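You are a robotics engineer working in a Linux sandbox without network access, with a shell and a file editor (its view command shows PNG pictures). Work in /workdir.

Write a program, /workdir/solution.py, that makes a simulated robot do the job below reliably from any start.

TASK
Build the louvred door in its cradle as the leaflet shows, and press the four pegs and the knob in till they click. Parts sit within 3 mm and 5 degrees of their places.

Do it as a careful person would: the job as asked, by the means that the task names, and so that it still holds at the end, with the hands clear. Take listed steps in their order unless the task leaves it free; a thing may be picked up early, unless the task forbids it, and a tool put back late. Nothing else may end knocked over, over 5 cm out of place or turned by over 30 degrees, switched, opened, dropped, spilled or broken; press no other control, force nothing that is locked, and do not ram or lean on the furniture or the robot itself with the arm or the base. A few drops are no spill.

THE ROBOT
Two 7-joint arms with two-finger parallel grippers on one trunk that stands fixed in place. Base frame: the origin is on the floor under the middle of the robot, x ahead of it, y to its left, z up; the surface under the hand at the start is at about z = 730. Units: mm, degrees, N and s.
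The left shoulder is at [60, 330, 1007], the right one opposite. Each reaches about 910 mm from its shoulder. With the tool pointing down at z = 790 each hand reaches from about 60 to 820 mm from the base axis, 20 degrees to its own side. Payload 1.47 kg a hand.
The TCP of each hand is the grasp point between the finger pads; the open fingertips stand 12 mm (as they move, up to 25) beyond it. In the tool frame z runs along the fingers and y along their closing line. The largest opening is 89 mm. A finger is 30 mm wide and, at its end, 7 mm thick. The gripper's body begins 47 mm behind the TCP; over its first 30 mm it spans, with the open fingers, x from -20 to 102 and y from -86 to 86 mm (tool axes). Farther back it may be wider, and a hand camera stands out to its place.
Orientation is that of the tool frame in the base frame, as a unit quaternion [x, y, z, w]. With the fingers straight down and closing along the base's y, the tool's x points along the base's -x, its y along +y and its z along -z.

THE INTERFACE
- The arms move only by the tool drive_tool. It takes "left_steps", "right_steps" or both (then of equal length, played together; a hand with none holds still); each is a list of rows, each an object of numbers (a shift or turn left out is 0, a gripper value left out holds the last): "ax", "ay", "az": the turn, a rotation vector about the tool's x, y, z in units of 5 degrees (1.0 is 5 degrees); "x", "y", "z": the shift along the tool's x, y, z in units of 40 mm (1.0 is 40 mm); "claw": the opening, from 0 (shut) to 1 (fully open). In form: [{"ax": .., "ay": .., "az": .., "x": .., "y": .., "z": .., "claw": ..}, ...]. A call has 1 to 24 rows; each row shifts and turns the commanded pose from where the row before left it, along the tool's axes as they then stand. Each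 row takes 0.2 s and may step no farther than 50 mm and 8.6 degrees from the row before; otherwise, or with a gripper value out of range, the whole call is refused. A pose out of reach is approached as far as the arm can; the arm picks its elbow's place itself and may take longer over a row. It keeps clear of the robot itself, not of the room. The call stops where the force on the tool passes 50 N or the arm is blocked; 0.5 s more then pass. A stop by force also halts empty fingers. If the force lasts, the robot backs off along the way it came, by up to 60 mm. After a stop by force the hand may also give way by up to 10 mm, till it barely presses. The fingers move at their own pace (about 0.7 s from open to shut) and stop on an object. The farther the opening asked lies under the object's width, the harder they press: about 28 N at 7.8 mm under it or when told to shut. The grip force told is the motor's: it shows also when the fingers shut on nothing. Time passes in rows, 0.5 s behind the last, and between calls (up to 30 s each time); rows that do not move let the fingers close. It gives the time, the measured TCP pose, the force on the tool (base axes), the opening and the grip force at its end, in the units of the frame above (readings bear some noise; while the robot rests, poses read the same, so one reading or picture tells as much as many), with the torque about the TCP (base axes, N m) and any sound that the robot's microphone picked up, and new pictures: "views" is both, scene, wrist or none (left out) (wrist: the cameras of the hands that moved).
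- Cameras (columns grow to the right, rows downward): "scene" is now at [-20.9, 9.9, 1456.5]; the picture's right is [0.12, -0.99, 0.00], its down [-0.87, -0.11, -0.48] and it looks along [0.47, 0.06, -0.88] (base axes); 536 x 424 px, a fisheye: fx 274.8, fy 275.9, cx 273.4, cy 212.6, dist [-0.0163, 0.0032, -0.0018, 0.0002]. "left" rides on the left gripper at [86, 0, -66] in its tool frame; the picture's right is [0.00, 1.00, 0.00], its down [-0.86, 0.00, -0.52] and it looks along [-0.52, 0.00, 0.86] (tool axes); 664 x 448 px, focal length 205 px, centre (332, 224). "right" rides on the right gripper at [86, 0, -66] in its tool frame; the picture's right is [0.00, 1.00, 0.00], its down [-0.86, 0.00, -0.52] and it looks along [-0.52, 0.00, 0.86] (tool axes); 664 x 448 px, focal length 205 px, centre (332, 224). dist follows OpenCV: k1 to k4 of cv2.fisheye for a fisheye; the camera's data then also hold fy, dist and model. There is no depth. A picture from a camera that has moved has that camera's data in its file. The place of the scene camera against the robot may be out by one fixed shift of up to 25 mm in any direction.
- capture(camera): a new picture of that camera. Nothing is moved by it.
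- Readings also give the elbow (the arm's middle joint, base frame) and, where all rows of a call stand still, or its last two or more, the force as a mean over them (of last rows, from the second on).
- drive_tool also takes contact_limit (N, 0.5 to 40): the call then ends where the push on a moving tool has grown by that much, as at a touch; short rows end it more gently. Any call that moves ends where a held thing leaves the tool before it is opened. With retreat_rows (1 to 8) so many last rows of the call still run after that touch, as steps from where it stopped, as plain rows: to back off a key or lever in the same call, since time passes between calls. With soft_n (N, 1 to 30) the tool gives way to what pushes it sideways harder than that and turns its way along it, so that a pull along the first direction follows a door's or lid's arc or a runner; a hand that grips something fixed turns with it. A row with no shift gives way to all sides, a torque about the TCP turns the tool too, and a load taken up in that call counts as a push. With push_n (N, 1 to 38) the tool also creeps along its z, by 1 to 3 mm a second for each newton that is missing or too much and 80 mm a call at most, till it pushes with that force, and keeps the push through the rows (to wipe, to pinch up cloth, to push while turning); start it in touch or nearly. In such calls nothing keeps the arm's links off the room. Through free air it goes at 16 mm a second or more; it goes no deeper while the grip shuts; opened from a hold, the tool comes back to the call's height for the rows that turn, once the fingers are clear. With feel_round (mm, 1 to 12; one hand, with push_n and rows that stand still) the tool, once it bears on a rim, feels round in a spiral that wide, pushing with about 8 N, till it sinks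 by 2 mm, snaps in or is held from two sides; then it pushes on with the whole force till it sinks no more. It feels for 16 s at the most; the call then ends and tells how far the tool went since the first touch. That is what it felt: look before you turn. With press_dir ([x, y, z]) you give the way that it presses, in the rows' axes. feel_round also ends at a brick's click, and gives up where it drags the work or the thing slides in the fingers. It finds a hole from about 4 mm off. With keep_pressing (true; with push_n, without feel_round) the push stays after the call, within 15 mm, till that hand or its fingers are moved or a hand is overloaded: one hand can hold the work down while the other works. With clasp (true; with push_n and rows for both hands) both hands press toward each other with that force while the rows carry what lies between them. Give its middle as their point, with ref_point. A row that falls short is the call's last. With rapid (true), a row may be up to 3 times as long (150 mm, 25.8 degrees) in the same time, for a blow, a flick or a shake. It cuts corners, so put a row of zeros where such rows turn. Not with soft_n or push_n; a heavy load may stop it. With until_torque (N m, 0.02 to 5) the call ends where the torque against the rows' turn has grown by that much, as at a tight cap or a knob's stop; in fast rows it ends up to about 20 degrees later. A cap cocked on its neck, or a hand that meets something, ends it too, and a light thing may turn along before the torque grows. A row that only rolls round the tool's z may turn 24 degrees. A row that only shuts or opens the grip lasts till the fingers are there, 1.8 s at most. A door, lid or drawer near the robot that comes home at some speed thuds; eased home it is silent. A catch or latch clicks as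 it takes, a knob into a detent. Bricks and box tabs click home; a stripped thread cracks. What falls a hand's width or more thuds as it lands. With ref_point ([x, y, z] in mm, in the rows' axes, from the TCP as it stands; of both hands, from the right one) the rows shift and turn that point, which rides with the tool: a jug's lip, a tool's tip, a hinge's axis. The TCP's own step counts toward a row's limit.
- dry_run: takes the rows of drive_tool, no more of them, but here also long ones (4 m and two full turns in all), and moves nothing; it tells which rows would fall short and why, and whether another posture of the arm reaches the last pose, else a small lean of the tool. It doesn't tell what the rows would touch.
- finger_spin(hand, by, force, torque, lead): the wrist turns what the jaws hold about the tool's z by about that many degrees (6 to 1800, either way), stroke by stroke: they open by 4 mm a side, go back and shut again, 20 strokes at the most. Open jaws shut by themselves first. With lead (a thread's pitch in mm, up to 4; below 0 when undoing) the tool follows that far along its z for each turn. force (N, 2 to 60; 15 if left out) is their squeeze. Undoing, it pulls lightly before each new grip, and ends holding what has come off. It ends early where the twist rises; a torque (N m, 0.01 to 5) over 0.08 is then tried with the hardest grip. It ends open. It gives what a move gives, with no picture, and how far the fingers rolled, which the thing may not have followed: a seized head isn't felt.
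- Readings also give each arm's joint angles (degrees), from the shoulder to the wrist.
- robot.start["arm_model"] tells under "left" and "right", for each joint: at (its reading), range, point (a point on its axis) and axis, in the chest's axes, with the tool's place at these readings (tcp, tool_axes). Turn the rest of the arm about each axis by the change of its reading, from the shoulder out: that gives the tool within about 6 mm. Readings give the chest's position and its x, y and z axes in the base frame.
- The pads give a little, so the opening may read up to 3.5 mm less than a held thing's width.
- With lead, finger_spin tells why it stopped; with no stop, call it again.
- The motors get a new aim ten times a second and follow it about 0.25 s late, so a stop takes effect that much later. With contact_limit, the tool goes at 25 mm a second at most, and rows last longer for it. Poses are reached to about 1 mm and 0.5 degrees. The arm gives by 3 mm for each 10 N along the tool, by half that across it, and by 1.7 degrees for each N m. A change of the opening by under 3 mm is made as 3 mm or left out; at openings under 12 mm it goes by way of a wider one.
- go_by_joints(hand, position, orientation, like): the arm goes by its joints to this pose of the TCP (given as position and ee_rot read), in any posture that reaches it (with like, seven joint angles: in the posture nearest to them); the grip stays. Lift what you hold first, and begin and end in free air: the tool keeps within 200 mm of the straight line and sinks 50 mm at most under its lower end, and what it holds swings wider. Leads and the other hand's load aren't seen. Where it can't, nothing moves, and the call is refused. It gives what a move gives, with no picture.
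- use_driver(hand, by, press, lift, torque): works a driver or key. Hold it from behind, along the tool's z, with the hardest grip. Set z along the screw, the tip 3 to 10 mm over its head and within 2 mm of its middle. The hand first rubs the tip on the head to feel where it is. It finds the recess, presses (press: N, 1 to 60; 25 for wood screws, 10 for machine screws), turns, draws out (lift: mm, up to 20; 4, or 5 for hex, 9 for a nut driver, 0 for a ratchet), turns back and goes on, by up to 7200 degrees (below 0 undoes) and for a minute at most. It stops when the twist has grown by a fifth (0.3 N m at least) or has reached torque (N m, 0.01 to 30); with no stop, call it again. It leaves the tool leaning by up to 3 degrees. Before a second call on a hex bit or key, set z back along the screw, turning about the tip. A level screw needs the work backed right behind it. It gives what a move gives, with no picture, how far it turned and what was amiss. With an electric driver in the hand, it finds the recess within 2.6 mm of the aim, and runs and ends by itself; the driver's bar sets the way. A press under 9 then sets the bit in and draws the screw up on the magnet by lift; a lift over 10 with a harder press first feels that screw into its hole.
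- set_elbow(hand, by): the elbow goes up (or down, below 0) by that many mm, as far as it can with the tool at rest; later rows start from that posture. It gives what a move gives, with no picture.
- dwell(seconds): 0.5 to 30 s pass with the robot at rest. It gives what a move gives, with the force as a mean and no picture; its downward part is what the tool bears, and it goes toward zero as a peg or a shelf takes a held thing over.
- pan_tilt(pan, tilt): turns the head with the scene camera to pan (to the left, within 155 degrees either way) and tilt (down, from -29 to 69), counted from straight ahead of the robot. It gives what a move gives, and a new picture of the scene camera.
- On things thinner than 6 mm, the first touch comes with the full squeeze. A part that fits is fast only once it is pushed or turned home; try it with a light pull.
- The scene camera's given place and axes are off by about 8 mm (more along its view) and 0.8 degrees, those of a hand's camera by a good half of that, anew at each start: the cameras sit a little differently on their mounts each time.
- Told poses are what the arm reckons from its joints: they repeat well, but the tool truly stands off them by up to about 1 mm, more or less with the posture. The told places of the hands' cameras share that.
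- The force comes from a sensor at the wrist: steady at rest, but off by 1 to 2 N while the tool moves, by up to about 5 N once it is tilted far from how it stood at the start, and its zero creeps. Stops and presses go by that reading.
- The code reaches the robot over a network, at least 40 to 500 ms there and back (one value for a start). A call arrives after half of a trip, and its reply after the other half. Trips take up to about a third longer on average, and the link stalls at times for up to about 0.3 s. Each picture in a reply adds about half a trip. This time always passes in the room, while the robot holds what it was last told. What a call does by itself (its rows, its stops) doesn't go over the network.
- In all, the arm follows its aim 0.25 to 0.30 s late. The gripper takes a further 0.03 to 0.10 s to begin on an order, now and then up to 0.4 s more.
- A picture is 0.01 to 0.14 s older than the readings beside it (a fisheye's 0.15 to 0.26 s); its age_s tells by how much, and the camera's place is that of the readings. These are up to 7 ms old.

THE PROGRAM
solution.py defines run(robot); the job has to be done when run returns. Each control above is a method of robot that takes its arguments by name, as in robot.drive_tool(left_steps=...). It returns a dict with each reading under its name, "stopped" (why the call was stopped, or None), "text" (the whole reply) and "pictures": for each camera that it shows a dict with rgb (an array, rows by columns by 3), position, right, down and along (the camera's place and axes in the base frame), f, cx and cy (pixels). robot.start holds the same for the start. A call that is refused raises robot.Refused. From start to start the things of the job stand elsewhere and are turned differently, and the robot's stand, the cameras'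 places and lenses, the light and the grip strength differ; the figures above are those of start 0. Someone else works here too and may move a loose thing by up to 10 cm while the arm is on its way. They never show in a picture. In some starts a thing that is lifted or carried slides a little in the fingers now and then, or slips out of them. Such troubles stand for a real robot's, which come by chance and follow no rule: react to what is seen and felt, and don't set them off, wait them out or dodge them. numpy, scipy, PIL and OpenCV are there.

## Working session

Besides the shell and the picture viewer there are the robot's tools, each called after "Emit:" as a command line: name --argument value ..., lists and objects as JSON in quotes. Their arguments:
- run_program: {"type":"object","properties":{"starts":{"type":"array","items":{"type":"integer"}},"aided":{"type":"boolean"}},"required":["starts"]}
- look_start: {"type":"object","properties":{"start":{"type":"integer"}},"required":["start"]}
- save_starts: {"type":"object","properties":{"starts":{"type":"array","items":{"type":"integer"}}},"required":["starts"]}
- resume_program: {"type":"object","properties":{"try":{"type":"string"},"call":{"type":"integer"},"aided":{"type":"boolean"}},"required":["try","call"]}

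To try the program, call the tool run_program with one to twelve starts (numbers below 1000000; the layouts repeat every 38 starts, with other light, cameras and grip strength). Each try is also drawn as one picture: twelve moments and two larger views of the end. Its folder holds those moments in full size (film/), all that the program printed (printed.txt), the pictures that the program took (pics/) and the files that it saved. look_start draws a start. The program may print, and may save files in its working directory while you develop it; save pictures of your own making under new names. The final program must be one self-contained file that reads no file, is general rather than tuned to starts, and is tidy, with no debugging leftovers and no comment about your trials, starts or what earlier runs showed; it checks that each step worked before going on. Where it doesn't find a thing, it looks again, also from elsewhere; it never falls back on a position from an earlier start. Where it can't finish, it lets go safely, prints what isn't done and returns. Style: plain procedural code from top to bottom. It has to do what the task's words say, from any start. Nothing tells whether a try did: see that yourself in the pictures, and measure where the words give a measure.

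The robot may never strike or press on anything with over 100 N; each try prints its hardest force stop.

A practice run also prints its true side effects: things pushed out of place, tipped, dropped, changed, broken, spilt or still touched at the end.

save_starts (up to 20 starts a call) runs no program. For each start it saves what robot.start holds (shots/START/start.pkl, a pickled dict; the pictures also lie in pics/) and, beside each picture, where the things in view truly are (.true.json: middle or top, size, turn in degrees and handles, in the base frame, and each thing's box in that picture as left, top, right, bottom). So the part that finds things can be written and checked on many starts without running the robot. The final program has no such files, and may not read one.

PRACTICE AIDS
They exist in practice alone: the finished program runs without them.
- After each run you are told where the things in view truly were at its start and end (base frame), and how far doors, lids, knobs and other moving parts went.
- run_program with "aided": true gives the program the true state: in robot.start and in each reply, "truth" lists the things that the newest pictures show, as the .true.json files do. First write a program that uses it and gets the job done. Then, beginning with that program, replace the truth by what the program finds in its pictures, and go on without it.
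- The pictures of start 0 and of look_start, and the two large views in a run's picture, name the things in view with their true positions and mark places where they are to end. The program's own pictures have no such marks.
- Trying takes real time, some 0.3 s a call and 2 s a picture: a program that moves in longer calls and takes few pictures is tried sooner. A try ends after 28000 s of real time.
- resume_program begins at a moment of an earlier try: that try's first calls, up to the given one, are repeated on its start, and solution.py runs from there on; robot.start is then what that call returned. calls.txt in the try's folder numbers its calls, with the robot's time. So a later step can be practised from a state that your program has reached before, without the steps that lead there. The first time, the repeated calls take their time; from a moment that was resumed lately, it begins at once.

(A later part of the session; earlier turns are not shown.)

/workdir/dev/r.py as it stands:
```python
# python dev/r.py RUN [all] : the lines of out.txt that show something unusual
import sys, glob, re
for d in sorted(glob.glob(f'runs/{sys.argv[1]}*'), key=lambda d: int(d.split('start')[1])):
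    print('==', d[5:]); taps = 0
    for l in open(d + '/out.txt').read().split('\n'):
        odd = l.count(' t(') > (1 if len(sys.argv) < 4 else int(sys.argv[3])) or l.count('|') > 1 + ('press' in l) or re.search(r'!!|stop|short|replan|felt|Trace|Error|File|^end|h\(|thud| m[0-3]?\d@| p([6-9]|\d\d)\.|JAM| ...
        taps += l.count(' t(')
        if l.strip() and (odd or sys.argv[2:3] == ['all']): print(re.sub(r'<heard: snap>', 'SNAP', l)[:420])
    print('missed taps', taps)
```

```bash
cd /workdir && for s in 16 20 21; do python dev/r.py 043_start$s | cut -c1-400; done; grep -n "" runs/043_start13/out.txt | sed -n 2,12p | cut -c1-900
```

```text
== 043_start16
1 rail@64 | L c6 w40 t15>15 d1.0 m68@69 [stop@75 stopped in row 2 (left hand): the held thing left the tool; ] 
!! rail: the rail slipped out @75
3 slat@165 | L c5 w6 t1>0 d5.6 m81@169 g5.9 h(-0.1 23.0 0.8)@179 h(-0.2 -10.4 1.6)@181 felt(-0.0 -0.9) T(0.4 -0.2 11.3) m63@192 t=367
4 slat@192 | L c5 w6 t0>0 d2.8 m85@195 JAM replan | L c5 w6 t1>0 d2.3 m79@206 short3@212 JAM replan | L c5 w6 t2>0 d1.1 m72@217 short8@223 JAM replan | L c5 w6 t2>0 d1.0 m76@228 g5.9 T(0.4 -0.2 10.9) m76@249 t=447
!! slat: the slat slipped out @262
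survey t=528 cpu=24 cradle(444.9 210.5) slat:8
6 slat@329 | L c5 w6 t0>0 d3.6 m78@332 g5.9 h(0.2 3.8 0.2)@342 felt(-0.0 -0.5) T(0.1 -0.1 11.0) m78@359 t=637
8 slat@383 | L c5 w6 t0>0 d7.5 m72@386 replan | L c5 w6 t1>0 d6.8 m66@389 replan | L c6 w6 t3>0 d1.5 m55@392 g5.9 h(1.6 23.6 0.5)@402 h(-0.4 -1.7 0.4)@404 h(-1.5 -20.3 1.5)@406 felt(-0.1 -2.6) t(-0.2 -0.2 0.2) t(0.7 -0.4 0.5) t(-0.2 -1.8 0.0) t(0.1 1.5 0.1) h(-1.0 5.8 2.4)@434 felt(-0.5 -5.5) t(-0.2 -0.5 0.0) t(-0.3 -0.4 0.0) t(1.8 -0.5 0.2) t(0.8 -3.7 0.2) T(0.5 2.8 10.6) m84@467 t=788
9 slat@467 | R c6 w6 t0>0 d6.0 m75@471 replan | R c5 w6 t2>0 d3.2 m57@474 g5.9 DROP(349.9 81.8 969.3) <heard: thud> 
!! slat: the slat slipped out @485
10 slat@550 | R c23 w30 t54>30 d4.5 m85@555 g30.0 [refused@563] [refused@564] [refused@565] [refused@566] [refused@567] [refused@569] [refused@570] [refused@571] [refused@572] 
!! slat: the arm found no way @572
[refused@573] [refused@574] T(-0.1 -0.2 10.1) survey t=1066 cpu=26 cradle(445.0 210.6) slat:8
10 slat@624 | shove slat(32.6 -12.8)l t18@624 short13@632 (25.5 -10.3) survey t=1170 cpu=26 cradle(445.1 210.6) 
| R c5 w6 t2>0 d6.2 m74@673 replan | R c5 w6 t2>0 d1.3 m63@676 g5.9 h(-1.3 13.4 -0.9)@690 felt(-0.0 2.3) T(-0.3 0.7 11.5) m70@701 t=1242
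11 slat@701 | L c21 w30 t15>75 d1.8 m78@705 g30.0 h(-0.6 -0.2 3.8)@716 felt(1.1 -0.4) T(-0.3 -0.1 11.2) | R c9 w6 t15>15 d3.3 m83@732 g5.9 T(0.4 0.3 11.2) m74@756 t=1338
close  [63, 75, 75, 60] | L c10 w12 t45>47 d1.4 m63@841 g12.5 [refused@850] [refused@851] [refused@853] [refused@854] [refused@855] [refused@856] [refused@857] [refused@858] ~(-0.0 -0.3 11.0) T(-0.0 -0.3 15.5) | press SNAP L t1 w65.3/28 t=1559
14 peg@881 | L c9 w42 t0>0 d0.5 m76@884 g41.9 DROP(228.8 -155.8 827.1) <heard: thud> 
!! peg: the peg slipped out @896
14 peg@935 close  [80, 68, 45] | shove rail(26.0 0.1)l t18@949 (26.0 -0.5) close  [79, 76, 57] | L c10 w12 t0>15 d1.4 m72@982 g12.5 ~(-0.0 -0.1 10.6) T(0.2 -0.1 14.5) | press SNAP L t0 w65.3/28 t=1855
15 peg@1012 | R c14 w8 t14>75 d0.6 m83@1016 g7.9 T(1.5 -0.2 0.4) | L c11 w12 t0>45 m0@1041 
!! peg: the peg is not where it was @1041
16 peg@1131 | shove rail(-0.6 26.0)r t18@1131 (-0.4 25.7) close  [83] | L c20 w12 t0>45 d0.7 m82@1155 g12.5 ~(-0.4 -0.2 9.0) T(-0.2 -0.3 15.0) | press SNAP L t50 w66.3/28 t=2239
end t=2310 real=4297 cpu=540 looks=266
missed taps 8
== 043_start20
5 slat@161 | L c7 w6 t15>15 d2.0 m83@164 g6.0 DROP(561.9 88.7 963.7) <heard: thud> 
!! slat: the slat slipped out @174
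!! slat: the slat slipped out @331
10 slat@391 | R c6 w6 t0>0 d4.0 m79@395 g6.0 h(-0.5 -0.5 -1.7)@407 T(0.1 -0.2 11.0) m84@415 t=722
11 slat@415 | L c21 w30 t1>90 d1.0 m87@420 g30.0 T(0.0 -0.1 11.0) | R c9 w6 t15>15 d1.2 m86@445 g6.0 T(-0.2 -0.2 11.4) m77@465 t=807
12 knob st@465 | R c6 w28 t15>15 d0.8 m91@469 g28.1 h(-0.2 2.1 1.0)@484 T(0.1 0.5 26.1)(0.2 0.3 0.1) m83@491 t=846
!! peg: the peg slipped out @593
14 peg@630 close  [77, 70, 63] | R c9 w42 t0>0 d0.7 m65@647 g42.0 T(1.3 0.1 0.4) | L c9 w12 t0>30 d1.6 m76@671 g12.4 ~(0.1 -0.1 9.4) T(-0.1 -0.0 15.7) | press SNAP L t0 w65.2/28 short3@703 t=1257
15 peg@703 | L c10 w8 t0>0 d1.1 m72@707 g7.9 T(0.9 -0.5 -0.6) | L c11 w12 t0>45 d0.5 m72@731 g12.4 h(-1.6 -1.1 -0.1)@739 ~(-0.3 -0.4 10.2) ~(-0.4 -0.3 12.0) T(-0.4 -0.1 12.5) | press SNAP L t45 w66.5/28 short3@764 t=1368
16 peg@764 | shove rail(-0.0 26.0)l t18@764 (0.8 25.2) close  [84] | L c19 w12 t0>45 d1.0 m79@790 g12.0 ~(-0.5 0.3 8.3) T(-0.5 0.0 14.8) | press SNAP L t50 w66.5/28 t=1492
end t=1560 real=2967 cpu=290 looks=195
missed taps 0
== 043_start21
0 hinge s@36 | R c5 w28 t15>15 d1.6 m79@40 g28.1 ~(0.0 -0.4 8.5)(0.1 -0.4 0.1) <feel > T(-0.4 -4.5 15.0)(0.1 -0.9 2.5) short7@65 m47@66 t=155
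1 rail@66 | L c6 w40 t15>15 d1.9 m76@71 g40.0 h(-1.9 2.1 1.0)@79 h(1.7 -0.1 -0.8)@82 T(-0.3 -0.3 14.6) m67@91 t=210
!! slat: the slat slipped out @181
8 slat@299 | L c5 w6 t0>0 d6.2 m73@302 replan | L c5 w6 t1>0 d0.6 m71@305 g6.0 h(-0.3 3.4 -0.3)@315 h(0.5 5.4 1.5)@317 h(0.0 15.6 -2.4)@319 felt(0.3 -22.7) t(0.4 -0.3 1.2) t(0.1 -0.6 0.8) t(0.0 -1.9 1.0) t(0.4 0.8 0.9) h(0.3 0.5 1.6)@345 felt(-0.0 -0.5) t(1.0 -0.3 2.0) t(-0.8 -1.1 1.0) ~(1.2 0.0 2.1) t(1.2 -0.3 2.4) t(-0.6 -3.8 -0.2) t(0.1 2.6 0.8) h(-0.7 0.9 -1.9)@373 felt(0.0 -1.1) t(0.4 0.3 -0.
!! slat: the slat would not go in @434
9 slat@510 | L c6 w6 t15>15 d2.2 m74@514 g6.0 DROP(442.3 -48.9 941.7) <heard: thud> 
!! slat: the slat slipped out @524
10 slat@586 | L c18 w30 t10>75 d1.0 m80@591 g30.0 [refused@599] T(-0.5 0.4 10.7) | R c6 w6 t0>0 d10.6 m48@618 replan | R c5 w6 t2>0 d0.5 m40@621 g6.0 h(1.0 10.4 0.4)@632 h(-1.0 5.3 -0.2)@634 felt(-0.0 -15.7) t(-0.2 -0.2 -0.1) t(0.3 -0.3 -0.3) t(-0.1 1.4 -0.1) t(0.3 -1.4 -0.2) h(0.2 5.8 1.3)@658 felt(-0.1 -4.5) T(0.2 -0.5 10.6) m76@672 t=1277
11 slat@672 | shove slat(-1.3 -45.0)r t18@672 short4@679 short7@680 (0.2 -36.3) survey t=1367 cpu=19 cradle(444.8 205.0) 
| shove slat(-1.3 -45.0)r t35@761 short5@768 short7@769 (1.9 -37.2) survey t=1572 cpu=19 cradle(444.8 205.1) 
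| L c44 w30 t1>90 d0.7 m86@851 g29.5 <heard: thud> [stop@859 stopped (left hand): the held thing left the tool; the comma] 
!! slat: the slat slipped out @859
| shove slat(-14.0 -0.4)r t18@943 short7@950 short8@951 (-4.0 1.3) survey t=2002 cpu=22 cradle(444.7 205.0) 
| shove slat(-1.6 45.0)r t18@988 [stop@995 stopped in row 12 (right hand): the force on the tool passed] short17@995 (1.5 24.8) survey t=2107 cpu=21 cradle(444.7 205.0) 
| shove slat(-1.2 45.0)r t35@1034 short5@1041 short5@1042 (3.4 39.7) survey t=2218 cpu=22 cradle(444.8 205.1) 
| shove slat(-14.0 -0.3)r t18@1080 short6@1087 short7@1088 (-4.7 1.8) survey t=2327 cpu=21 cradle(444.8 205.1) 
| shove slat(1.3 -45.0)r t35@1125 short7@1132 short8@1133 (5.9 -35.2) survey t=2442 cpu=16 cradle(444.8 205.1) 
| shove slat(-14.0 -0.1)r t18@1219 short6@1226 short8@1227 (-4.1 1.9) survey t=2643 cpu=13 cradle(444.9 205.0) 
!! slat: no slat could be brought to its seat @1265
!! SKIPPED @1265
14 peg@1420 | R c10 w12 t58>41 d1.4 m63@1425 g12.4 s31@1433 DROP(380.9 282.8 937.7) <heard: thud> 
!! peg: the peg slipped out @1437
15 peg@1531 | L c10 w12 t45>45 d1.3 m74@1536 g12.4 [refused@1545] [refused@1546] [refused@1547] [refused@1549] [refused@1550] [refused@1551] [refused@1552] [refused@1553] [refused@1554] 
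!! peg: the arm found no way @1554
15 peg@1598 close peg:3 [67] | L c10 w12 t45>47 d1.5 m73@1618 g12.4 [refused@1627] [refused@1629] [refused@1630] [refused@1631] [refused@1632] [refused@1633] ~(0.2 -0.1 8.8) ~(-0.2 -0.2 12.6) T(-0.5 -0.5 13.8) short3@1646 | press L t45 w72.5/24 SNAP L t45 w66.8/24 t=3416
16 peg@1659 close  [76] | R c35 w42 t15>0 d1.2 m88@1699 g42.0 T(0.7 -0.0 -0.1) | L c12 w12 t0>45 d2.0 m80@1723 g12.4 ~(-0.2 -0.2 10.3) T(-0.4 -0.0 14.2) | press L t45 w72.8/24 SNAP L t45 w66.5/24 t=3643
17 knob@1760 | L c10 w24 t61>41 d2.2 m75@1765 g24.0 [refused@1775] [refused@1776] [refused@1778] [refused@1779] [refused@1780] [refused@1781] T(-0.1 -0.1 9.4) | press SNAP L t0 w50.9/24 t=3716
end t=3718 real=6125 cpu=627 looks=413
missed taps 24
2:0 hinge s@35 | R c5 w28 t15>15 d1.8 m79@39 g28.1 ~(0.3 -0.7 7.2)(0.2 0.1 0.0) <feel > T(-1.9 -6.3 13.6)(1.4 -0.4 -0.1) short4@62 m39@63 t=126
3:1 rail@63 | L c6 w40 t15>15 d1.4 m79@68 g40.2 ~(0.3 -0.1 2.3) t(0.0 0.2 2.3) ~(0.3 -0.0 2.3) t(0.4 0.1 2.4) t(1.8 0.8 2.1) ~(-1.3 0.9 2.6) t(-1.4 0.8 2.6) ~(-0.1 -0.2 2.2) t(-0.4 -0.2 2.2) ~(-0.6 -0.5 2.4) t(-0.5 -0.5 2.2) ~(-0.1 0.9 2.3) t(0.3 1.0 2.4) t(2.1 -0.4 1.8) short3@142 ~(0.0 0.8 2.2) t(-0.2 0.7 2.2) ~(0.3 0.6 2.3) t(0.4 0.5 2.4) ~(-2.0 -0.9 2.4) t(-1.6 -0.9 2.5) ~(0.7 0.8 2.5) t(1.6 0.7 2.5) ~(2.2 -0.7 2.6) t(2.6 -0.8 2.5) ~(-1.1 1.1 2.7) t(-0.6 1.1 2.7) h(-0.9 3.9 -0.4)@186 ~(0.1 0.0 2.7) t(0.2 0.0 2.7) short4@193 ~(1.0 0.3 2.8) t(0.7 0.1 2.9) ~(-4.5 0.2 2.8) t(-4.4 0.2 2.8) ~(0.8 -1.4 2.9) t(0.4 -1.4 2.9) ~(0.2 1.7 3.0) t(0.2 1.7 3.0) 
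4:!! rail: the rail would not go in @215
5:T(-0.4 -0.2 15.4) survey t=405 cpu=32 cradle(494.4 203.5) 
6:1 rail@269 | R c5 w40 t0>0 d2.0 m73@272 g40.2 h(0.9 4.3 0.7)@284 h(-0.2 -4.9 0.9)@286 h(-0.4 5.8 -0.8)@288 T(0.2 -0.7 14.8) m22@294 m0@300 
7:!! rail: the rail is not in its seat @300
8:survey t=530 cpu=22 cradle(444.9 204.0) 
9:1 rail@339 | L c7 w40 t15>15 d1.1 m67@343 g40.2 h(-1.1 3.8 -0.1)@354 T(0.3 -0.1 15.3) m64@365 t=592
10:2 rail@365 | L c5 w40 t15>15 d1.8 m70@369 g40.2 T(-0.3 0.3 15.8) m68@393 t=632
11:3 slat@393 | L c5 w6 t0>0 d1.3 m74@397 g5.9 T(-0.2 0.3 10.7) m83@416 t=666
12:4 slat@416 | L c5 w6 t0>0 d2.1 m77@420 g5.9 T(0.1 0.2 11.4) m79@441 t=698
```

```bash
cd /workdir && for s in 11 13 14 16 20 21; do echo == $s; grep -o "DROP([^)]*)\|slipped out @[0-9]*" runs/043_start$s/out.txt | tr '\n' ' '; echo; head -1 runs/043_start$s/out.txt; done; grep -h "slipped" -B1 runs/043_start{13,16,20,21}/out.txt | grep -v DROP | grep -v '^--' | cut -c1-200; cat dev/v5.py; cat dev/v6.py; cat dev/t1.py
```

```text
== 11
DROP(507.3 212.2 959.4) slipped out @179 DROP(458.3 -20.1 990.6) slipped out @336 
survey t=62 cpu=34 cradle(495.4 210.2) 
== 13
DROP(440.3 220.5 964.9) slipped out @454 DROP(408.5 -17.6 935.9) slipped out @610 slipped out @742 DROP(342.1 3.5 890.4) slipped out @955 
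survey t=49 cpu=34 cradle(445.9 210.1) 
== 14
DROP(453.5 314.0 960.2) slipped out @185 DROP(503.0 -29.6 965.1) slipped out @340 DROP(383.2 118.2 975.5) slipped out @909 
survey t=54 cpu=33 cradle(495.1 260.3) 
== 16
slipped out @75 DROP(438.6 233.3 965.9) slipped out @262 DROP(349.9 81.8 969.3) slipped out @485 DROP(228.8 -155.8 827.1) slipped out @896 
survey t=57 cpu=33 cradle(445.0 210.7) 
== 20
DROP(561.9 88.7 963.7) slipped out @174 DROP(457.0 4.8 944.0) slipped out @331 DROP(278.6 -23.7 807.8) slipped out @593 
survey t=52 cpu=34 cradle(495.0 210.8) 
== 21
DROP(453.1 208.1 962.9) slipped out @181 DROP(442.3 -48.9 941.7) slipped out @524 slipped out @859 DROP(380.9 282.8 937.7) slipped out @1437 
survey t=64 cpu=27 cradle(445.1 210.4) 
!! slat: the slat slipped out @454
!! slat: the slat slipped out @610
11 slat@703 | L c20 w30 t14>75 d0.8 m73@707 g30.0 h(-4.1 1.3 0.5)@717 felt(0.0 -0.0) T(0.8 -0.4 10.6) | R c9 w6 t15>15 d1.1 m33@735 [stop@742 stopped in row 4 (right hand): the held thing left the too
!! slat: the slat slipped out @742
!! peg: the peg slipped out @955
1 rail@64 | L c6 w40 t15>15 d1.0 m68@69 [stop@75 stopped in row 2 (left hand): the held thing left the tool; ] 
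!! rail: the rail slipped out @75
!! slat: the slat slipped out @262
!! slat: the slat slipped out @485
!! peg: the peg slipped out @896
!! slat: the slat slipped out @174
!! slat: the slat slipped out @331
!! peg: the peg slipped out @593
!! slat: the slat slipped out @181
!! slat: the slat slipped out @524
| L c44 w30 t1>90 d0.7 m86@851 g29.5 <heard: thud> [stop@859 stopped (left hand): the held thing left the tool; the comma] 
!! slat: the slat slipped out @859
!! peg: the peg slipped out @1437
# python dev/v5.py RUN half n1 n2 ... : crops round the part being worked on, plain and with the model
exec(open('dev/lib.py').read())
L=load_log(sys.argv[1]); half=int(sys.argv[2]); top=[]; bottom=[]; ns=sys.argv[3:]
sc=max(1,min(5,1700//(2*half*len(ns))))
for n in ns:
    e=entry(L,int(n)); v=restore(e); nxt=L[min(L.index(e)+1,len(L)-1)] if False else None
    kind=e['tag'].split(' ',1)[-1]
    p=(held() or sorted(all_of(kind),key=lambda t:norm(t['pose'][:3,3]-apply(v['tool'],60*Z[None])[0])) or [None])[0]
    c=p['pose'][:3,3] if p else apply(v['tool'],60*Z[None])[0]
    print(e['n'],e['tag'],e['hand'],c.round())
    top.append(zoom(v,c,half,sc,[])); bottom.append(zoom(v,c,half,sc,None))
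sheet(top+bottom,len(ns))
# python dev/v6.py RUN n1 n2 ... : whole pictures with the model (add 'p' for plain)
exec(open('dev/lib.py').read())
ims=[]
for a in sys.argv[1:]:
    if 'start' in a: L=load_log(a); continue
    e=entry(L,int(a.rstrip('p'))); v=restore(e); print(e['n'],e['tag'],e['hand']); ims.append(draw(v,[] if 'p' in a else None,sc=1,mask=False,gain=1.2))
sheet(ims,min(len(ims),2))
# python dev/t1.py RUN a b : held part against the truth
exec(open('dev/lib.py').read())
L=load_log(sys.argv[1]); a,b=map(int,sys.argv[2:4])
for e,nx in zip(L,L[1:]):
    if not a<=e['n']<=b or not e['truth']: continue
    v=restore(e); kind=e['tag'].split(' ',1)[-1]
    p=(held() or sorted(all_of(kind),key=lambda t:norm(t['pose'][:3,3]-apply(v['tool'],60*Z[None])[0])) or [None])[0]
    if not p: continue
    c=[t for t in e['truth'] if kind in t['name']]
    if not c: print(e['n'],e['tag'],'none'); continue
    t=min(c,key=lambda t:norm(p['pose'][:3,3]-t['centre']))
    d=(np.array(t['centre'])-p['pose'][:3,3])
    print(e['n'],e['tag'],'truth-est',d.round(1),'in part',(d@p['pose'][:3,:3]).round(1),'tilt',t['tilt'],'est tilt',np.degrees(np.arccos(abs(p['pose'][2,2]))).round(1), t['centre'])
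```

```bash
cd /workdir && cat src/40_find.py
```

```text
# ---------------------------------------------------------------- finding things

def edge_map(view):
    """For eight directions, how well each pixel would do for an edge that runs that way."""
    if 'edges' not in view:
        dx, dy = (cv2.Sobel(view['image'], -1, *order) / 8 for order in ((1, 0), (0, 1)))
        doubled = np.sum((dx + 1j * dy) ** 2, axis=2)
        slope = np.sqrt(doubled) / (25 + view['image'].mean(2))
        edges = cv2.Canny((1e4 * slope.real).astype(np.int16), (1e4 * slope.imag).astype(np.int16), 350, 600, L2gradient=True)
        layers = []
        for k in range(8):
            wanted = (edges > 0) & (np.cos(np.angle(doubled) - np.pi * (k / 4 + 1)) > 0.77)
            near = np.exp(-(cv2.distanceTransform((~wanted).astype(np.uint8), cv2.DIST_L2, 3) / 2) ** 2)
            layers.append(near - 0.7 * cv2.blur(near, (21, 21)) - 0.1)
        view['edges'] = np.array(layers, np.float16)
    return view['edges']


def evidence(view, points, tangents, masked=True):
    pixels = project(view, points)
    way = project(view, points + tangents) - pixels
    layer = np.round(np.arctan2(way[..., 1], way[..., 0]) * 8 / np.pi).astype(int) % 8
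    at = pixel_index(view, pixels)
    return edge_map(view)[(layer, *at)].astype(float) * (view['unexplained'][at] if masked else 1)


def pose_scores(views, kind, poses, count, masked=True):
    """How well about count edge samples of a shape at each of these poses agree with the pictures."""
    if len(poses) > 2000:
        return np.concatenate([pose_scores(views, kind, some, count, masked) for some in np.array_split(poses, len(poses) // 1000)])
    model = SHAPES[kind]
    chosen = slice(0, None, max(1, len(model['points']) // count) | 1)
    points, tangents = apply(poses, model['points'][chosen]), model['tangent'][chosen] @ poses[:, :3, :3].transpose(0, 2, 1)
    total, back, weight = np.zeros(len(poses)), inverse(poses), model['weight'][chosen] ** (0 if masked else 1)
    for view in views:
        shown = facing(model, apply(back, camera(view)[None, :3, 3])[:, 0], chosen)
        which, sample = np.nonzero(shown)
        total += np.bincount(which, weight[sample] * evidence(view, points[shown], tangents[shown], masked), len(poses))
    return total / weight.sum()


def fingers_in(view):
    pad = shift((0, view['width'] / 2, fingertip(view['width'])))
    return [dict(kind='finger', view=view, pose=view['tool'] @ spin(side * Z) @ pad) for side in (0, 180)]


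def calibrate_on_fingers(views):
    """Finds how each hand camera sits on its mount from where it sees that hand's fingers."""
    for hand, (reach, step) in itertools.product(HANDS, ((12, 1.5), (1.5, 0.5))):
        offsets = shift(list(itertools.product(np.arange(-reach, reach + 0.1, step), repeat=3)))
        scores = sum(pose_scores([v], 'finger', v['tool'] @ inverse(offsets) @ inverse(v['tool']) @ finger['pose'], 40, False)
                     for v in views if v['hand'] == hand for finger in fingers_in(v))
        MOUNT[hand] = offsets[scores.argmax()] @ MOUNT[hand]
    fit(views, [freedom(sum(map(fingers_in, views), []), 1e-3, 1e-3)], (2, 1.5), calibrate=True)
    for view in views:
        mask_hand(view)


def mask_known(view):
    """Marks the pixels that lie on no edge of a known thing."""
    known = np.zeros(view['free'].shape, np.uint8)
    for thing, chosen in zip(THINGS, visible(view, THINGS) if THINGS else []):
        model = SHAPES[thing['kind']]
        points = model['points'][chosen] + np.array([-1, 0, 1])[:, None, None] * model['tangent'][chosen]
        known[pixel_index(view, project(view, apply(thing['pose'], points)))] = 1
    view['unexplained'] = view['free'] & (cv2.dilate(known, np.ones((3, 3))) == 0)


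def flat_lines(view, shortest):
    """The straight edges of a picture that no known thing accounts for."""
    if 'lines' not in view:
        found = cv2.createLineSegmentDetector(scale=1.0).detect(view['image'][..., 0].astype(np.uint8))[0]
        view['lines'] = np.zeros((0, 2, 2)) if found is None else found.reshape(-1, 2, 2).astype(float)
    lines = view['lines'][norm(view['lines'][:, 1] - view['lines'][:, 0]) > shortest]
    return lines[view['unexplained'][pixel_index(view, along_lines(lines, 8))].mean(1) > 0.45]


def along_lines(lines, count):
    return lines[:, :1] + ((np.arange(count) + 0.5) / count)[:, None] * (lines[:, 1:] - lines[:, :1])


def space_lines(views, shortest):
    """Straight edges in space from pairs of pictures, best first, and their scores in all the pictures."""
    flat = [flat_lines(view, shortest) for view in views]
    sights = [rays(view, lines) for view, lines in zip(views, flat)]
    planes = [unit(np.cross(s[:, 0], s[:, 1])) for s in sights]
    eyes = [camera(view)[:3, 3] for view in views]
    found, sources = [np.zeros((0, 2, 3))], [np.zeros((0, 2), int)]
    for i, j in itertools.combinations(range(len(views)), 2):
        depth = (planes[j] @ (eyes[j] - eyes[i])) / (sights[i] @ planes[j].T + 1e-9)
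        height = eyes[i][2] + depth * sights[i][..., 2:]
        likely = np.all((depth > 40) & (height > BENCH[0, 2]) & (height < BENCH[1, 2]), axis=1)
        a, b = np.nonzero(likely & (abs(planes[i] @ planes[j].T) < 0.98))
        lines = eyes[i] + depth[a, :, b][..., None] * sights[i][a]
        start, way = flat[j][b, :1], flat[j][b, 1:] - flat[j][b, :1]
        span = np.sort(np.sum((project(views[j], lines) - start) * way, -1) / np.sum(way * way, -1), axis=1)
        shared = np.minimum(span[:, 1], 1) - np.maximum(span[:, 0], 0)
        good = (shared > 0.5 * np.maximum(span[:, 1] - span[:, 0], 1)) & np.all((lines > BENCH[0]) & (lines < BENCH[1]), axis=(1, 2))
        found.append(lines[good])
        sources.append(np.c_[a[good] + 10000 * i, b[good] + 10000 * j])
    lines, sources = np.concatenate(found), np.concatenate(sources)
    points, tangents = along_lines(lines, 6), unit(lines[:, 1:] - lines[:, :1])
    scores = sum(np.maximum(evidence(view, points, tangents).mean(1), -0.1) for view in views)
    used, kept = set(), []
    for k in np.argsort(-scores)[:np.sum(scores > 1.2)]:
        if not used.issuperset(sources[k]):
            kept.append(k)
        used.update(sources[k])
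    return lines[kept], scores[kept]


def line_frames(starts, ends, hints):
    way = unit(ends - starts)
    side = unit(np.cross(hints, way) + 1e-6 * np.cross(Y, way))
    return frame(np.stack([side, np.cross(way, side), way], -1), starts)


def poses_on_lines(kind, lines):
    """Poses that lay one of a shape's long edges on one of the lines."""
    model = SHAPES[kind]
    length = norm(model['edges'][:, 1] - model['edges'][:, 0])
    edges, anchors = model['edges'][length > 0.6 * length.max()][::16 if model['round'] else 1], []
    for anchor in np.concatenate([line_frames(edges[:, k], edges[:, 1 - k], edges[:, 2]) for k in (0, 1)]):
        if not any(abs(model['flips'] @ anchor - other)[:, :3, 2:].max(axis=(1, 2)).min() < 0.01 for other in anchors):
            anchors.append(anchor)
    share = norm(lines[:, 1] - lines[:, 0]) / length.max()
    lines = lines[(share > 0.25) & (share < (2.2 if model['round'] else 1.15))][:300]
    ends = np.concatenate([line_frames(lines[:, k], lines[:, 1 - k], Z) for k in (0, 1)])
    rolls = spin(np.arange(0, 360, 30 if model['round'] else 15)[:, None] * Z)
    return ((ends[:, None] @ rolls)[:, :, None] @ inverse(np.array(anchors))).reshape(-1, 4, 4)


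def upright(poses, height=None):
    places = poses[..., :3, 3] if height is None else poses[..., :3, 3] * (1, 1, 0) + height * Z
    return frame(turn(heading(poses)[..., None] * Z), places)


def lowest(kind, poses):
    frames, half = solids(poses, SHAPES[kind]['boxes'])
    return (frames[..., 2, 3] - np.sum(abs(frames[..., 2, :3]) * half, -1)).min(-1)


def apart(kind, poses, other):
    """How far the ends of a shape at these poses lie from where they are at the other pose, mm."""
    model = SHAPES[kind]
    ends = np.array([model['boxes'][:, 0].min(0), model['boxes'][:, 1].max(0)]) * ((0, 0, 1) if model['round'] else 1)
    ends = np.concatenate([ends, ends * (-1, 1, 1)])
    return norm(apply(poses, ends)[..., None, :, :] - apply(other @ model['flips'], ends)).max(-1).min(-1)


def overlap(kind, poses):
    """How deep a shape at these poses runs into known things. Parts may stand in the blocks."""
    others = [t for t in THINGS if 'block' not in kind + t['kind'] or {kind, t['kind']} <= set(FIXTURES)]
    return -clearance(solids(poses, SHAPES[kind]['cores']), solids_of(others, 'cores'), 0).min(-1)


def tints(pixels):
    return np.log(pixels + 4) @ np.array([[1, -2, 1], [1, 0, -1], [1 / 3, 1 / 3, 1 / 3]]).T


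def measure_grey(views):
    bench = np.array(list(itertools.product(range(300, 650, 10), range(-400, 400, 10), [TABLE + 1])))
    frames, half = solids_of(THINGS)
    for hand in HANDS:
        samples = []
        for view in [v for v in views if v['hand'] == hand]:
            at = pixel_index(view, project(view, bench))
            samples.append(view['image'][at][view['free'][at] & ~blocked(camera(view)[:3, 3], bench, frames, half)])
        GREY[hand] = np.median(tints(np.concatenate(samples)), axis=0)


def colour_map(view, kind):
    """How much each pixel has a part's colour, from 0 to 1."""
    if kind not in view:
        colour, spread = COLOURS[kind]
        view[kind] = np.exp(-0.5 * norm((tints(view['image']) - GREY[view['hand']] - colour) / spread) ** 2).astype(np.float32)
    return view[kind] * view['free']


def colour_sum(views, kind, points):
    return sum(colour_map(view, kind)[pixel_index(view, project(view, points))] for view in views)


def spine(kind, count=9):
    """Points along a shape's long axis."""
    boxes = SHAPES[kind]['boxes']
    low, high = boxes[:, 0].min(0), boxes[:, 1].max(0)
    return along_lines(np.array([[low, high]]) * (high - low == max(high - low)), count)[0]


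def colour_share(views, thing):
    """The share of a part's unhidden length that has the right colour, at its middle or beside a sheen on it."""
    points = apply(thing['pose'], spine(thing['kind'], 15) + 2.5 * np.array([0 * X, X, Y, -X, -Y])[:, None])
    values, (frames, half) = [[0]], solids_of(without(thing), 'cores')
    for view in views:
        at = pixel_index(view, project(view, points))
        shown = view['free'][at][0] & ~blocked(camera(view)[:3, 3], points[0], frames, half)
        values.append(np.minimum(1, 2 * colour_map(view, thing['kind'])[at].max(0)[shown]))
    return np.concatenate(values).mean()


def poses_on_colour(views, kind):
    """Poses of a small round part around the points that have its colour in several pictures."""
    heights, spots = np.arange(TABLE + 4, BENCH[1, 2], 2), [np.zeros((0, 3))]
    for view in views:
        blurred = cv2.GaussianBlur(colour_map(view, kind), (0, 0), 2)
        sight = rays(view, np.argwhere((blurred == cv2.dilate(blurred, np.ones((7, 7)))) & (blurred > 0.25))[:, ::-1])
        eye = camera(view)[:3, 3]
        sight = sight[sight[:, 2] < -0.2]
        points = eye + ((heights - eye[2]) / sight[:, 2:])[..., None] * sight[:, None]
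        scores = colour_sum(views, kind, points) * np.all((points > BENCH[0]) & (points < BENCH[1]), -1)
        spots.append(points[np.arange(len(points)), (scores - heights / 200).argmax(1)][scores.max(1) > 0.8])
    spots = np.concatenate(spots)
    near = clearance(solids(shift(spots), np.zeros((1, 2, 3))), solids_of(THINGS), 40)[:, 0]
    spots = spots[np.minimum(near, spots[:, 2] - TABLE) < 32]
    spots, seeds = spots[np.argsort(-colour_sum(views, kind, spots))], []
    while len(spots) and len(seeds) < 60:
        seeds.append(spots[0])
        spots = spots[norm(spots - spots[0]) > 6]
    leans = [turn(yaw * Z) @ turn(tilt * X) for tilt, step in ((0, 360), (25, 45), (50, 30), (72, 20), (90, 10), (108, 20), (180, 360))
             for yaw in range(0, 360, step)]
    return (shift(np.reshape(seeds, (-1, 1, 1, 3))) @ frame(leans)[:, None] @ shift(np.arange(-15, 16, 5)[:, None] * Z)).reshape(-1, 4, 4)


def distinct(kind, poses, count):
    out = []
    while len(poses) and len(out) < count:
        out.append(poses[0])
        poses = poses[apart(kind, poses, poses[0]) > 8]
    return np.reshape(out, (-1, 4, 4))


def best_poses(views, kind, poses, keep):
    """The few distinct poses that, after some nudging, agree best with the pictures. Half of these may not show a part."""
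    def colour(some, seen):
        return colour_sum(seen, kind, apply(some, spine(kind, 5))).mean(1) if kind in COLOURS else np.zeros(len(some))

    def score(some, count):
        each = np.sort([pose_scores([view], kind, some, count) + share * colour(some, [view]) for view in views], axis=0)
        return each[len(views) // 2 * (kind in STORES):].sum(0) - 2 * (some[:, 2, 2] < 0.9) * ('stile' in kind)

    share = 0.04 if SHAPES[kind]['round'] else 0.15
    if kind in COLOURS and not SHAPES[kind]['round']:
        poses = poses[np.argsort(-colour(poses, views))[:15000]]
    poses = poses[np.argsort(-score(poses, 70 if SHAPES[kind]['round'] else 30))[:3000]]
    poses = distinct(kind, poses[overlap(kind, poses) < 6], 80)
    extent = abs(SHAPES[kind]['boxes']).max(axis=(0, 1))
    free = np.r_[1, 1, 1, 57 / np.hypot(np.roll(extent, 1), np.roll(extent, 2))] * ((1, 1, 0, 0, 0, 1) if kind in FIXTURES else 1)
    nudges = np.concatenate([np.zeros((1, 6)), np.diag(free), -np.diag(free)])
    for step in (4, 3, 2, 2, 1):
        scores = score((poses[:, None] @ twist(step * nudges)).reshape(-1, 4, 4), 60).reshape(len(poses), len(nudges))
        gain = np.maximum(scores - scores[:, :1], 0)
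        poses = poses @ twist(step * gain @ nudges / (gain.max(1, keepdims=True) + 1e-9))
    return distinct(kind, poses[np.argsort(-score(poses, 120))], keep)


def merit(views, thing):
    """From 0 to 1, how well the pictures bear out a thing's edges and colour."""
    edges = support(views, thing)
    return edges * colour_share(views, thing) ** 0.5 if thing['kind'] in COLOURS else edges


def turn_right_way(views, peg):
    """Turns a lying peg's pose end for end if the pictures show its colour to be wider at the tip than at the head."""
    wider = 0
    for view in views:
        aside = unit(np.cross(apply(inverse(peg['pose']), camera(view)[None, :3, 3])[0], Z))
        points = np.array([z * Z + r * aside for z in range(4, 17, 2) for r in (-5.5, -4.5, 4.5, 5.5)])
        wider += colour_sum([view], 'peg', apply(peg['pose'], points)).sum() - colour_sum([view], 'peg', apply(peg['pose'], -points)).sum()
    if wider < -1 and peg['pose'][2, 2] < 0.5:
        peg['pose'] = peg['pose'] @ spin(180 * X)
        fit(views, [freedom([peg], (3, 3, 0.7), 2)], (3, 2, 1.5))


def settle(views, part):
    """Sets a round part's pose upright, or a peg's flat on the bench or on its block, if it is nearly so."""
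    place, axis = part['pose'][:3, 3], part['pose'][:3, 2]
    if axis[2] > 0.98:
        part['pose'] = frame(turn(np.degrees(np.cross(axis, Z))) @ part['pose'][:3, :3], place)
        fit(views, [freedom([part], (2, 2, 0.7), 0.05)], (2, 1.5))
    for level in (TABLE + 6, TABLE + 36):
        if part['kind'] == 'peg' and abs(axis[2]) < 0.3 and abs(place[2] - level) < 5:
            flat = frame(turn(np.degrees(np.cross(axis, unit(axis * (1, 1, 0))))) @ part['pose'][:3, :3], (*place[:2], level))
            if clearance(solids(flat, SHAPES['peg']['cores']), solids_of(without(part), 'cores')).min() > -3:
                part['pose'] = flat


def search_near(views, part):
    """Looks for a part that may have rolled or been nudged a little from its pose."""
    kind, middle = part['kind'], shift(part['pose'][:3, 3])
    lying = kind == 'peg' and abs(part['pose'][2, 2]) < 0.5
    yaws = np.add.outer((0, 180)[:1 + lying], np.linspace(-24, 24, 9)).reshape(-1, 1)
    steps = shift([(x, y, 0) for x in range(-14, 15, 2) for y in range(-14, 15, 2)])
    poses = (steps[:, None] @ middle @ spin(yaws * Z) @ inverse(middle) @ part['pose']).reshape(-1, 4, 4)
    scores = pose_scores(views, kind, poses, 120, False) + 0.1 * colour_sum(views, kind, apply(poses, spine(kind, 5))).mean(1)
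    poses, tried = poses[np.argsort(-scores)[:300]], [(merit(views, part) + (0.02 if kind == 'peg' else 0.15), part['pose'])]
    THINGS[:] = without(part)
    for pose in distinct(kind, poses[overlap(kind, poses) < 3], 6):
        guess = dict(kind=kind, pose=pose)
        fit(views, [freedom([guess], (3, 3, 0.3), (0.5, 0.5, 4) if lying else 2)], (3, 2, 1.5))
        tried.append((merit(views, guess) - 0.12 * (pose[:3, 2] @ part['pose'][:3, 2] < 0), guess['pose']))
    THINGS.append(part)
    part['pose'] = max(tried, key=lambda pair: pair[0])[1]


def rests(thing):
    """Whether a part lies on the bench or touches a known thing."""
    gap = clearance(solids_of([thing]), solids_of(without(thing))).min()
    return min(gap, lowest(thing['kind'], thing['pose']) - TABLE) < (20 if 'stile' in thing['kind'] else 3)


def search(views, kind, count, least=0.5):
    """Adds up to count things of this kind, as far as the pictures show them."""
    if count < 1:
        return
    model, tried = SHAPES[kind], []
    for view in views:
        mask_known(view)
    poses = poses_on_colour(views, kind) if model['round'] else poses_on_lines(kind, space_lines(views, 12)[0])
    if kind in FIXTURES:
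        poses = upright(poses[(poses[:, 2, 2] > 0.985) & (abs(poses[:, 2, 3] - TABLE) < 12)], TABLE)
    else:
        poses = poses[poses[:, 0, 3] < max(t['pose'][0, 3] for t in THINGS if t['kind'] in FIXTURES) + 125]
    poses = poses[lowest(kind, poses) > TABLE - 10]
    for pose in best_poses(views, kind, poses, 20 if model['round'] else 3 + 3 * count):
        thing = dict(kind=kind, pose=pose)
        loose = freedom([thing], (5, 5, 0.1), (0.02, 0.02, 3)) if kind in FIXTURES else freedom([thing], 4, 8)
        fit(views, [loose], (2, 2, 1.5) if model['round'] else (4, 3, 2, 1.5))
        if kind == 'peg':
            turn_right_way(views, thing)
        toppled = 'stile' in kind and thing['pose'][2, 2] < 0.9
        tried.append((merit(views, thing) * (1 if rests(thing) and not toppled else 0.85), thing))
        if kind == 'peg':
            settle(views, thing)
    for value, thing in sorted(tried, key=lambda pair: -pair[0]):
        if count and value > least and overlap(kind, thing['pose']) < (2 if value < 0.6 else 5):
            thing['merit'] = value
            THINGS.append(thing)
            count -= 1


def take_stock(views, kinds):
    """Adds the parts of these kinds that stand in their places in the blocks."""
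    guesses = [dict(kind=kind, pose=the(STORES[kind][0])['pose'] @ pose) for kind in kinds for pose in STORES[kind][1]]
    guesses = [t for t in guesses if all(apart(t['kind'], t['pose'], o['pose']) > 15 for o in all_of(t['kind']))]
    THINGS.extend(guesses)
    fit(views, [freedom([t], (2, 2, 0.5), 2) for t in guesses])
    for t in guesses: t['merit'] = merit(views, t)
    THINGS[:] = without(*[t for t in guesses if merit(views, t) < 0.42])
    return guesses


def bare_bench(view):
    """Marks the pixels that show nothing but the bench, lit or in shadow."""
    redness, warmth, brightness = np.moveaxis(tints(cv2.blur(view['image'], (3, 3))) - GREY[view['hand']], -1, 0)
    grey = (abs(redness) < 0.1) & (abs(warmth) < 0.17) & (brightness > -0.9) & (brightness < 0.3) & view['free']
    return cv2.erode(grey.astype(np.uint8), np.ones((5, 5))) > 0


def map_clutter(views):
    """Notes as columns what stands on the bench and is no part of the job. Upright edges may go on in a rounded top."""
    for view in views:
        mask_known(view)
    lines, scores = space_lines(views, 6)
    lines = lines[scores > 1.5]
    points = along_lines(lines, 12).reshape(-1, 3)
    columns = along_lines(np.stack([points, points * (1, 1, 0) + TABLE * Z], 1), 8)
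    solid = sum(bare_bench(view)[pixel_index(view, project(view, columns))] for view in views).sum(1) < len(views) / 6
    to_known = clearance(solids(shift(columns), np.zeros((1, 2, 3))), solids_of(THINGS))[..., 0]
    on_bench = (points[:, 0] > the('rail block')['pose'][0, 3] - 80) & (points[:, 2] > TABLE + 14)
    kept = np.flatnonzero(on_bench & solid & (to_known[:, 0] > 9) & (to_known.min(1) > 4))
    company = [len(set(kept[near] // 12)) for near in cKDTree(points[kept]).query_ball_point(points[kept], 15)]
    kept = kept[(np.array(company) > 2) | (points[kept, 2] < TABLE + 100) & (to_known[kept].min(1) > 19)]
    steep = (abs(unit(lines[:, 1] - lines[:, 0])[:, 2]) > 0.95).repeat(12) & (points[:, 2] > TABLE + 40)
    heights, tops = np.maximum(points[:, 2], (TABLE + 108) * steep), {}
    for cell, height in zip(map(tuple, np.round(points[kept, :2] / 10) * 10), heights[kept]):
        tops[cell] = max(tops.get(cell, 0), height)
    CLUTTER[:] = [((x - 4, y - 4, TABLE), (x + 4, y + 4, z)) for (x, y), z in tops.items()]


def clear_clutter(parts):
    """Drops the low columns of clutter that have turned out to be these parts."""
    near = clearance(clutter_solids(), solids_of(parts))
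    CLUTTER[:] = [box for box, gap in zip(CLUTTER, near) if gap > 8 or box[1][2] > TABLE + 35]
```

```bash
cd /workdir && cat dev/lib.py | head -70; cat dev/c7.py; ls runs/043_start11/state*; sed -n '460,470p;596,612p;735,760p' runs/043_start11/cmd.txt | cut -c1-150
```

```text
# loads the source parts into this namespace, for offline work
import glob, pickle, time, sys, os
for _f in sorted(glob.glob('/workdir/src/*.py')): exec(compile(open(_f).read(), _f, 'exec'))
np.set_printoptions(precision=2, suppress=True, linewidth=200)
def six(T): return np.r_[T[:3, 3], Rotation.from_matrix(T[:3, :3]).as_rotvec(degrees=True)]
def old_views(path):
    for h in HANDS: MOUNT[h] = CAMERA.copy()
    L = pickle.load(open(path, 'rb'))
    return [make_view(h, p, r) for h, r, p in L], L
def draw(view, things=None, sc=2, col=(0, 255, 0), mask=True, gain=1):
    things = THINGS if things is None else things
    rgb = (255 * (view['rgb'] / 255) ** (1 / gain)).astype(np.uint8)
    im = cv2.resize(rgb[..., ::-1], None, fx=sc, fy=sc, interpolation=cv2.INTER_CUBIC)
    if mask:
        m = cv2.resize(view['free'].astype(np.uint8), None, fx=sc, fy=sc, interpolation=cv2.INTER_NEAREST)
        im[cv2.morphologyEx(m, cv2.MORPH_GRADIENT, np.ones((2, 2), np.uint8)) > 0] = (255, 0, 255)
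    if things:
        for t, c in zip(things, visible(view, things)):
            for q in project(view, apply(t['pose'], SHAPES[t['kind']]['points'][c])):
                x, y = np.round((q + 0.5) * sc - 0.5).astype(int); im[y:y + 1 + (sc > 2), x:x + 1 + (sc > 2)] = col
    return im
def sheet(ims, nc, path='viz/a.png', rot=True):
    ims = [np.ascontiguousarray(i[::-1, ::-1]) if rot else i for i in ims]
    h = max(i.shape[0] for i in ims); w = max(i.shape[1] for i in ims)
    ims = [cv2.copyMakeBorder(i, 0, h - i.shape[0], 0, w - i.shape[1], cv2.BORDER_CONSTANT) for i in ims]
    while len(ims) % nc: ims.append(np.zeros_like(ims[0]))
    cv2.imwrite(path, np.vstack([np.hstack(ims[i:i + nc]) for i in range(0, len(ims), nc)]))
STARTS = (0, 1, 6, 7, 15, 17, 18, 19, 23, 30, 33, 35)
def survey_views(s):
    views, L = old_views(f'runs/009_start{s}/log.pkl'); st = pickle.load(open(f'shots/{s}/start.pkl', 'rb'))
    return views, [make_view(h, st['pictures'][h], st) for h in HANDS], L
def mounts(): return [np.r_[MOUNT[h][:3,3]-CAMERA[:3,3],six(inverse(CAMERA)@MOUNT[h])[3:]] for h in HANDS]
def edge_index(model):
    e = model['edges']; out = []; P = model['points']
    step = 1.5 if (model['round'] or model is SHAPES['finger']) else None
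    for st in (3.0, 2.5, 1.5, 2.0):
        ln = norm(e[:, 1] - e[:, 0]); c = np.maximum(np.where(ln < 5, 1, 3), ln // st).astype(int)
        if c.sum() == len(P): return np.repeat(np.arange(len(e)), c)
def edge_obs(views, thing, acc, key=None, reach=2.5):
    model = SHAPES[thing['kind']]; idx = edge_index(model)
    for v in views:
        c = visible(v, [thing])[0]
        if len(c) < 3: continue
        points, across, offset, weight = match_edges(v, thing, c, reach); C = camera(v)
        local = (points - C[:3, 3]) @ C[:3, :3]
        pull = np.c_[across, -np.sum(across * local[:, :2], 1) / local[:, 2]] * v['f'] / local[:, 2:] @ C[:3, :3].T @ thing['pose'][:3, :3]
        acc.setdefault(key or thing['kind'], []).append(np.c_[idx[c], pull, offset, weight])
def edge_report(acc, key, kind=None, minlen=5, minn=30):
    A = np.concatenate(acc[key]); model = SHAPES[kind or key]
    for k, e in enumerate(model['edges']):
        a = A[A[:, 0] == k]
        if len(a) < minn or norm(e[1] - e[0]) < minlen: continue
        x = np.zeros(3)
        for sc in (2, 1, .5, .4, .4):
            w = a[:, 5] / (1 + ((a[:, 4] - a[:, 1:4] @ x) / sc) ** 2)
            H = a[:, 1:4].T @ (w[:, None] * a[:, 1:4]); x = np.linalg.solve(H + 0.004 * np.trace(H) * np.eye(3) + 1e-9 * np.eye(3), a[:, 1:4].T @ (w * a[:, 4]))
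        r = a[:, 4] - a[:, 1:4] @ x; ev = np.linalg.eigvalsh(H)
        print(key, ' '.join(f'{a_:g}' if abs(a_ - b_) < .01 else f'{a_:.0f}..{b_:.0f}' for a_, b_ in zip(e[0].round(1), e[1].round(1))), 'off', x.round(1), f'n={len(a)} sup={np.mean(np.sqrt(a[:,5])*(abs(r)<.8)):.2f} c={ev[1]/max(ev[2],1e-9):.2f}')
def truth_things(T):
    out = {}
    for i, t in enumerate(T):
        k = {'louvre slat': 'slat', 'tenoned rail': 'rail', 'walnut peg': 'peg'}.get(t['name'], t['name'])
        if 'stile' in k: out[k] = dict(kind=k, pose=frame(turn(((t['yaw'] + 180) % 180 - 90) * Z), t['centre']))
        elif t['tilt'] == 0: out[f'{k} {i}'] = dict(kind=k, pose=frame(turn((t['yaw'] + 90) * Z), t['centre']))
    return out

def compare(T):
    out = []; used = set()
    for t in T:
        k = {'louvre slat': 'slat', 'tenoned rail': 'rail', 'walnut peg': 'peg'}.get(t['name'], t['name'])
exec(open("dev/q6.py").read().split("\nif __name__")[0])
L=load_log(sys.argv[1]); es=[e for e in L if e['n']<=int(sys.argv[2].rstrip('t')) and e['tag']=='survey'][-12:]
views=[restore(e) for e in es]; load_state(sys.argv[1],sys.argv[2]); p=loose(sys.argv[3])[0]['pose'][:3,3]
ims=[zoom(views[k],p,120,2,t) for t in ([],None) for k in (0,1,2)]
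sheet(ims,3)
for t in without(*built()): print(t['kind'], t['pose'][:3,3].round(), heading(t['pose']).round())
runs/043_start11/state113.pkl
runs/043_start11/state140.pkl
runs/043_start11/state166.pkl
runs/043_start11/state179t.pkl
runs/043_start11/state219.pkl
runs/043_start11/state246.pkl
runs/043_start11/state271.pkl
runs/043_start11/state296.pkl
runs/043_start11/state323.pkl
runs/043_start11/state336t.pkl
runs/043_start11/state35.pkl
runs/043_start11/state375.pkl
runs/043_start11/state399.pkl
runs/043_start11/state460.pkl
runs/043_start11/state60.pkl
runs/043_start11/state608t.pkl
runs/043_start11/state647.pkl
runs/043_start11/state755t.pkl
runs/043_start11/state86.pkl
460 890 dr r (502.4 115.5 1004.0) w12.1 f(0.0 -0.2 -0.6)  
461 898 dr l (300.1 480.0 1130.1) w0.0 f(0.4 0.0 0.4)  
462 901 go r (300.7 -479.8 1129.9) w12.1 f(-0.4 0.0 -0.6)  
463 906 go l (522.3 266.9 1171.3) w0.0 f(0.3 0.1 0.5)  
464 909 go l (604.3 244.4 840.1) w0.0 f(0.4 -0.1 0.7)  
465 910 dr l (605.0 244.5 805.8) w0.0 f(0.0 0.1 0.4)  
466 913 dr l (604.5 244.0 781.1) w0.0 f(0.4 0.0 0.6) 5 
467 915 dr l (605.2 244.8 775.9) w0.0 f(0.4 -0.3 0.8) 3 stopped in row 6 (left hand): the force on the too
468 919 dr l (639.2 275.3 766.4) w0.0 f(-1.1 -1.3 5.1)  
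469 921 dr l (637.1 273.8 825.4) w0.0 f(0.4 0.0 0.1)  
470 924 go l (578.2 363.8 1004.7) w0.0 f(0.2 0.2 0.7)  
596 1222 dr r (383.0 -56.2 1014.3) w0.0 f(-0.1 -0.1 -1.1)  
597 1224 go r (483.0 -104.7 1058.6) w0.0 f(-0.4 0.3 -0.8)  
598 1226 go r (523.0 -129.8 1014.0) w0.0 f(-0.9 -0.1 -1.1)  
599 1227 dr r (522.5 -129.8 1013.9) w0.0 f(-0.2 0.2 -1.3)  
600 1261 go r (299.5 -480.0 1129.6) w0.0 f(-0.4 0.2 -0.9)  
601 1264 go l (536.8 326.3 1008.1) w0.0 f(0.2 -0.2 0.5)  
602 1266 go l (571.4 220.2 838.6) w0.0 f(0.5 -0.1 0.1)  
603 1268 dr l (571.7 220.0 839.2) w36.7 f(0.3 -0.1 0.6)  
604 1269 dr l (571.7 220.0 839.2) w36.7 f(0.4 0.0 0.5)  
605 1270 dr l (564.3 221.3 801.6) w36.7 f(0.5 0.0 0.7)  
606 1272 dr l (563.1 221.9 792.4) w36.7 f(0.3 -0.2 0.5) 6 
607 1274 dr l (559.9 221.5 779.7) w36.7 f(0.4 -0.2 0.5) 4 
608 1275 dr l (560.0 221.7 780.2) w0.0 f(0.2 -0.5 1.5)  
609 1276 dr l (559.9 221.8 780.2) w12.1 f(0.1 -0.1 0.9)  
610 1279 dr l (567.5 220.5 819.0) w12.1 f(0.3 -0.2 0.5) 8 
611 1281 go l (537.2 325.1 1049.9) w12.1 f(0.1 -0.3 0.5)  
612 1285 go l (300.3 479.9 1130.1) w12.1 f(0.2 -0.3 0.4)  
735 1572 go r (430.0 -77.0 1014.0) w0.0 f(-0.4 0.3 -0.7)  
736 1573 dr r (430.0 -77.2 1013.7) w0.0 f(-0.4 0.2 -0.9)  
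737 1576 go r (498.7 -100.8 1057.9) w0.0 f(-0.7 0.4 -0.8)  
738 1577 go r (527.2 -108.5 1013.6) w0.0 f(-0.2 0.3 -0.7)  
739 1578 dr r (527.0 -108.5 1014.1) w0.0 f(-0.3 0.4 -1.1)  
740 1612 go r (300.2 -480.4 1130.1) w0.0 f(-0.3 0.5 -0.6)  
741 1616 go l (534.1 334.0 1058.9) w0.0 f(0.2 0.2 0.7)  
742 1618 go l (569.1 231.4 833.6) w0.0 f(0.0 0.1 0.7)  
743 1619 dr l (569.4 231.7 835.0) w36.7 f(0.2 0.0 0.7)  
744 1620 dr l (569.3 231.7 835.0) w36.7 f(-0.1 0.1 0.6)  
745 1622 dr l (562.6 233.1 796.9) w36.7 f(-0.1 0.1 0.7)  
746 1623 dr l (560.3 233.1 787.8) w36.7 f(0.4 0.0 1.1) 6 
747 1625 dr l (559.6 233.0 776.1) w36.7 f(-0.1 0.3 1.6) 4 stopped in row 5 (left hand): the force on the too
748 1626 dr l (559.1 233.6 776.4) w29.9 f(0.4 -0.7 1.3)  
749 1628 dr l (559.3 233.6 788.3) w29.9 f(0.1 -0.5 0.3)  
750 1629 dr l (558.7 233.3 801.7) w29.9 f(0.0 -0.1 0.5)  
751 1631 dr l (559.4 233.5 825.0) w29.9 f(0.0 0.1 0.5)  
752 1633 go l (559.7 234.8 995.2) w29.9 f(-0.1 -0.5 0.3)  
753 1636 go l (612.0 43.6 1027.4) w29.9 f(0.5 0.4 0.0)  
754 1637 go l (564.2 -156.6 913.1) w29.9 f(-0.2 1.9 1.3)  
755 1638 dr l (564.0 -157.0 914.0) w29.9 f(-0.5 1.8 1.0)  
756 1640 go l (564.0 -157.1 914.1) w29.9 f(-0.4 1.9 0.9)  
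757 1641 dr l (564.0 -157.0 914.1) w29.9 f(-0.4 2.0 0.9)  
758 1643 go l (564.0 -157.0 914.1) w29.9 f(-0.4 1.8 0.8)  
759 1644 dr l (564.0 -157.0 914.1) w29.9 f(-0.4 1.8 0.8)  
760 1646 go l (564.0 -157.0 914.1) w29.9 f(-0.6 1.9 0.9)  
```

```bash
cd /workdir && python dev/v6.py 043_start11 604 744 755p 755
```

```text
604 pick slat left
744 pick slat left
755 grip slat left
755 grip slat left
```

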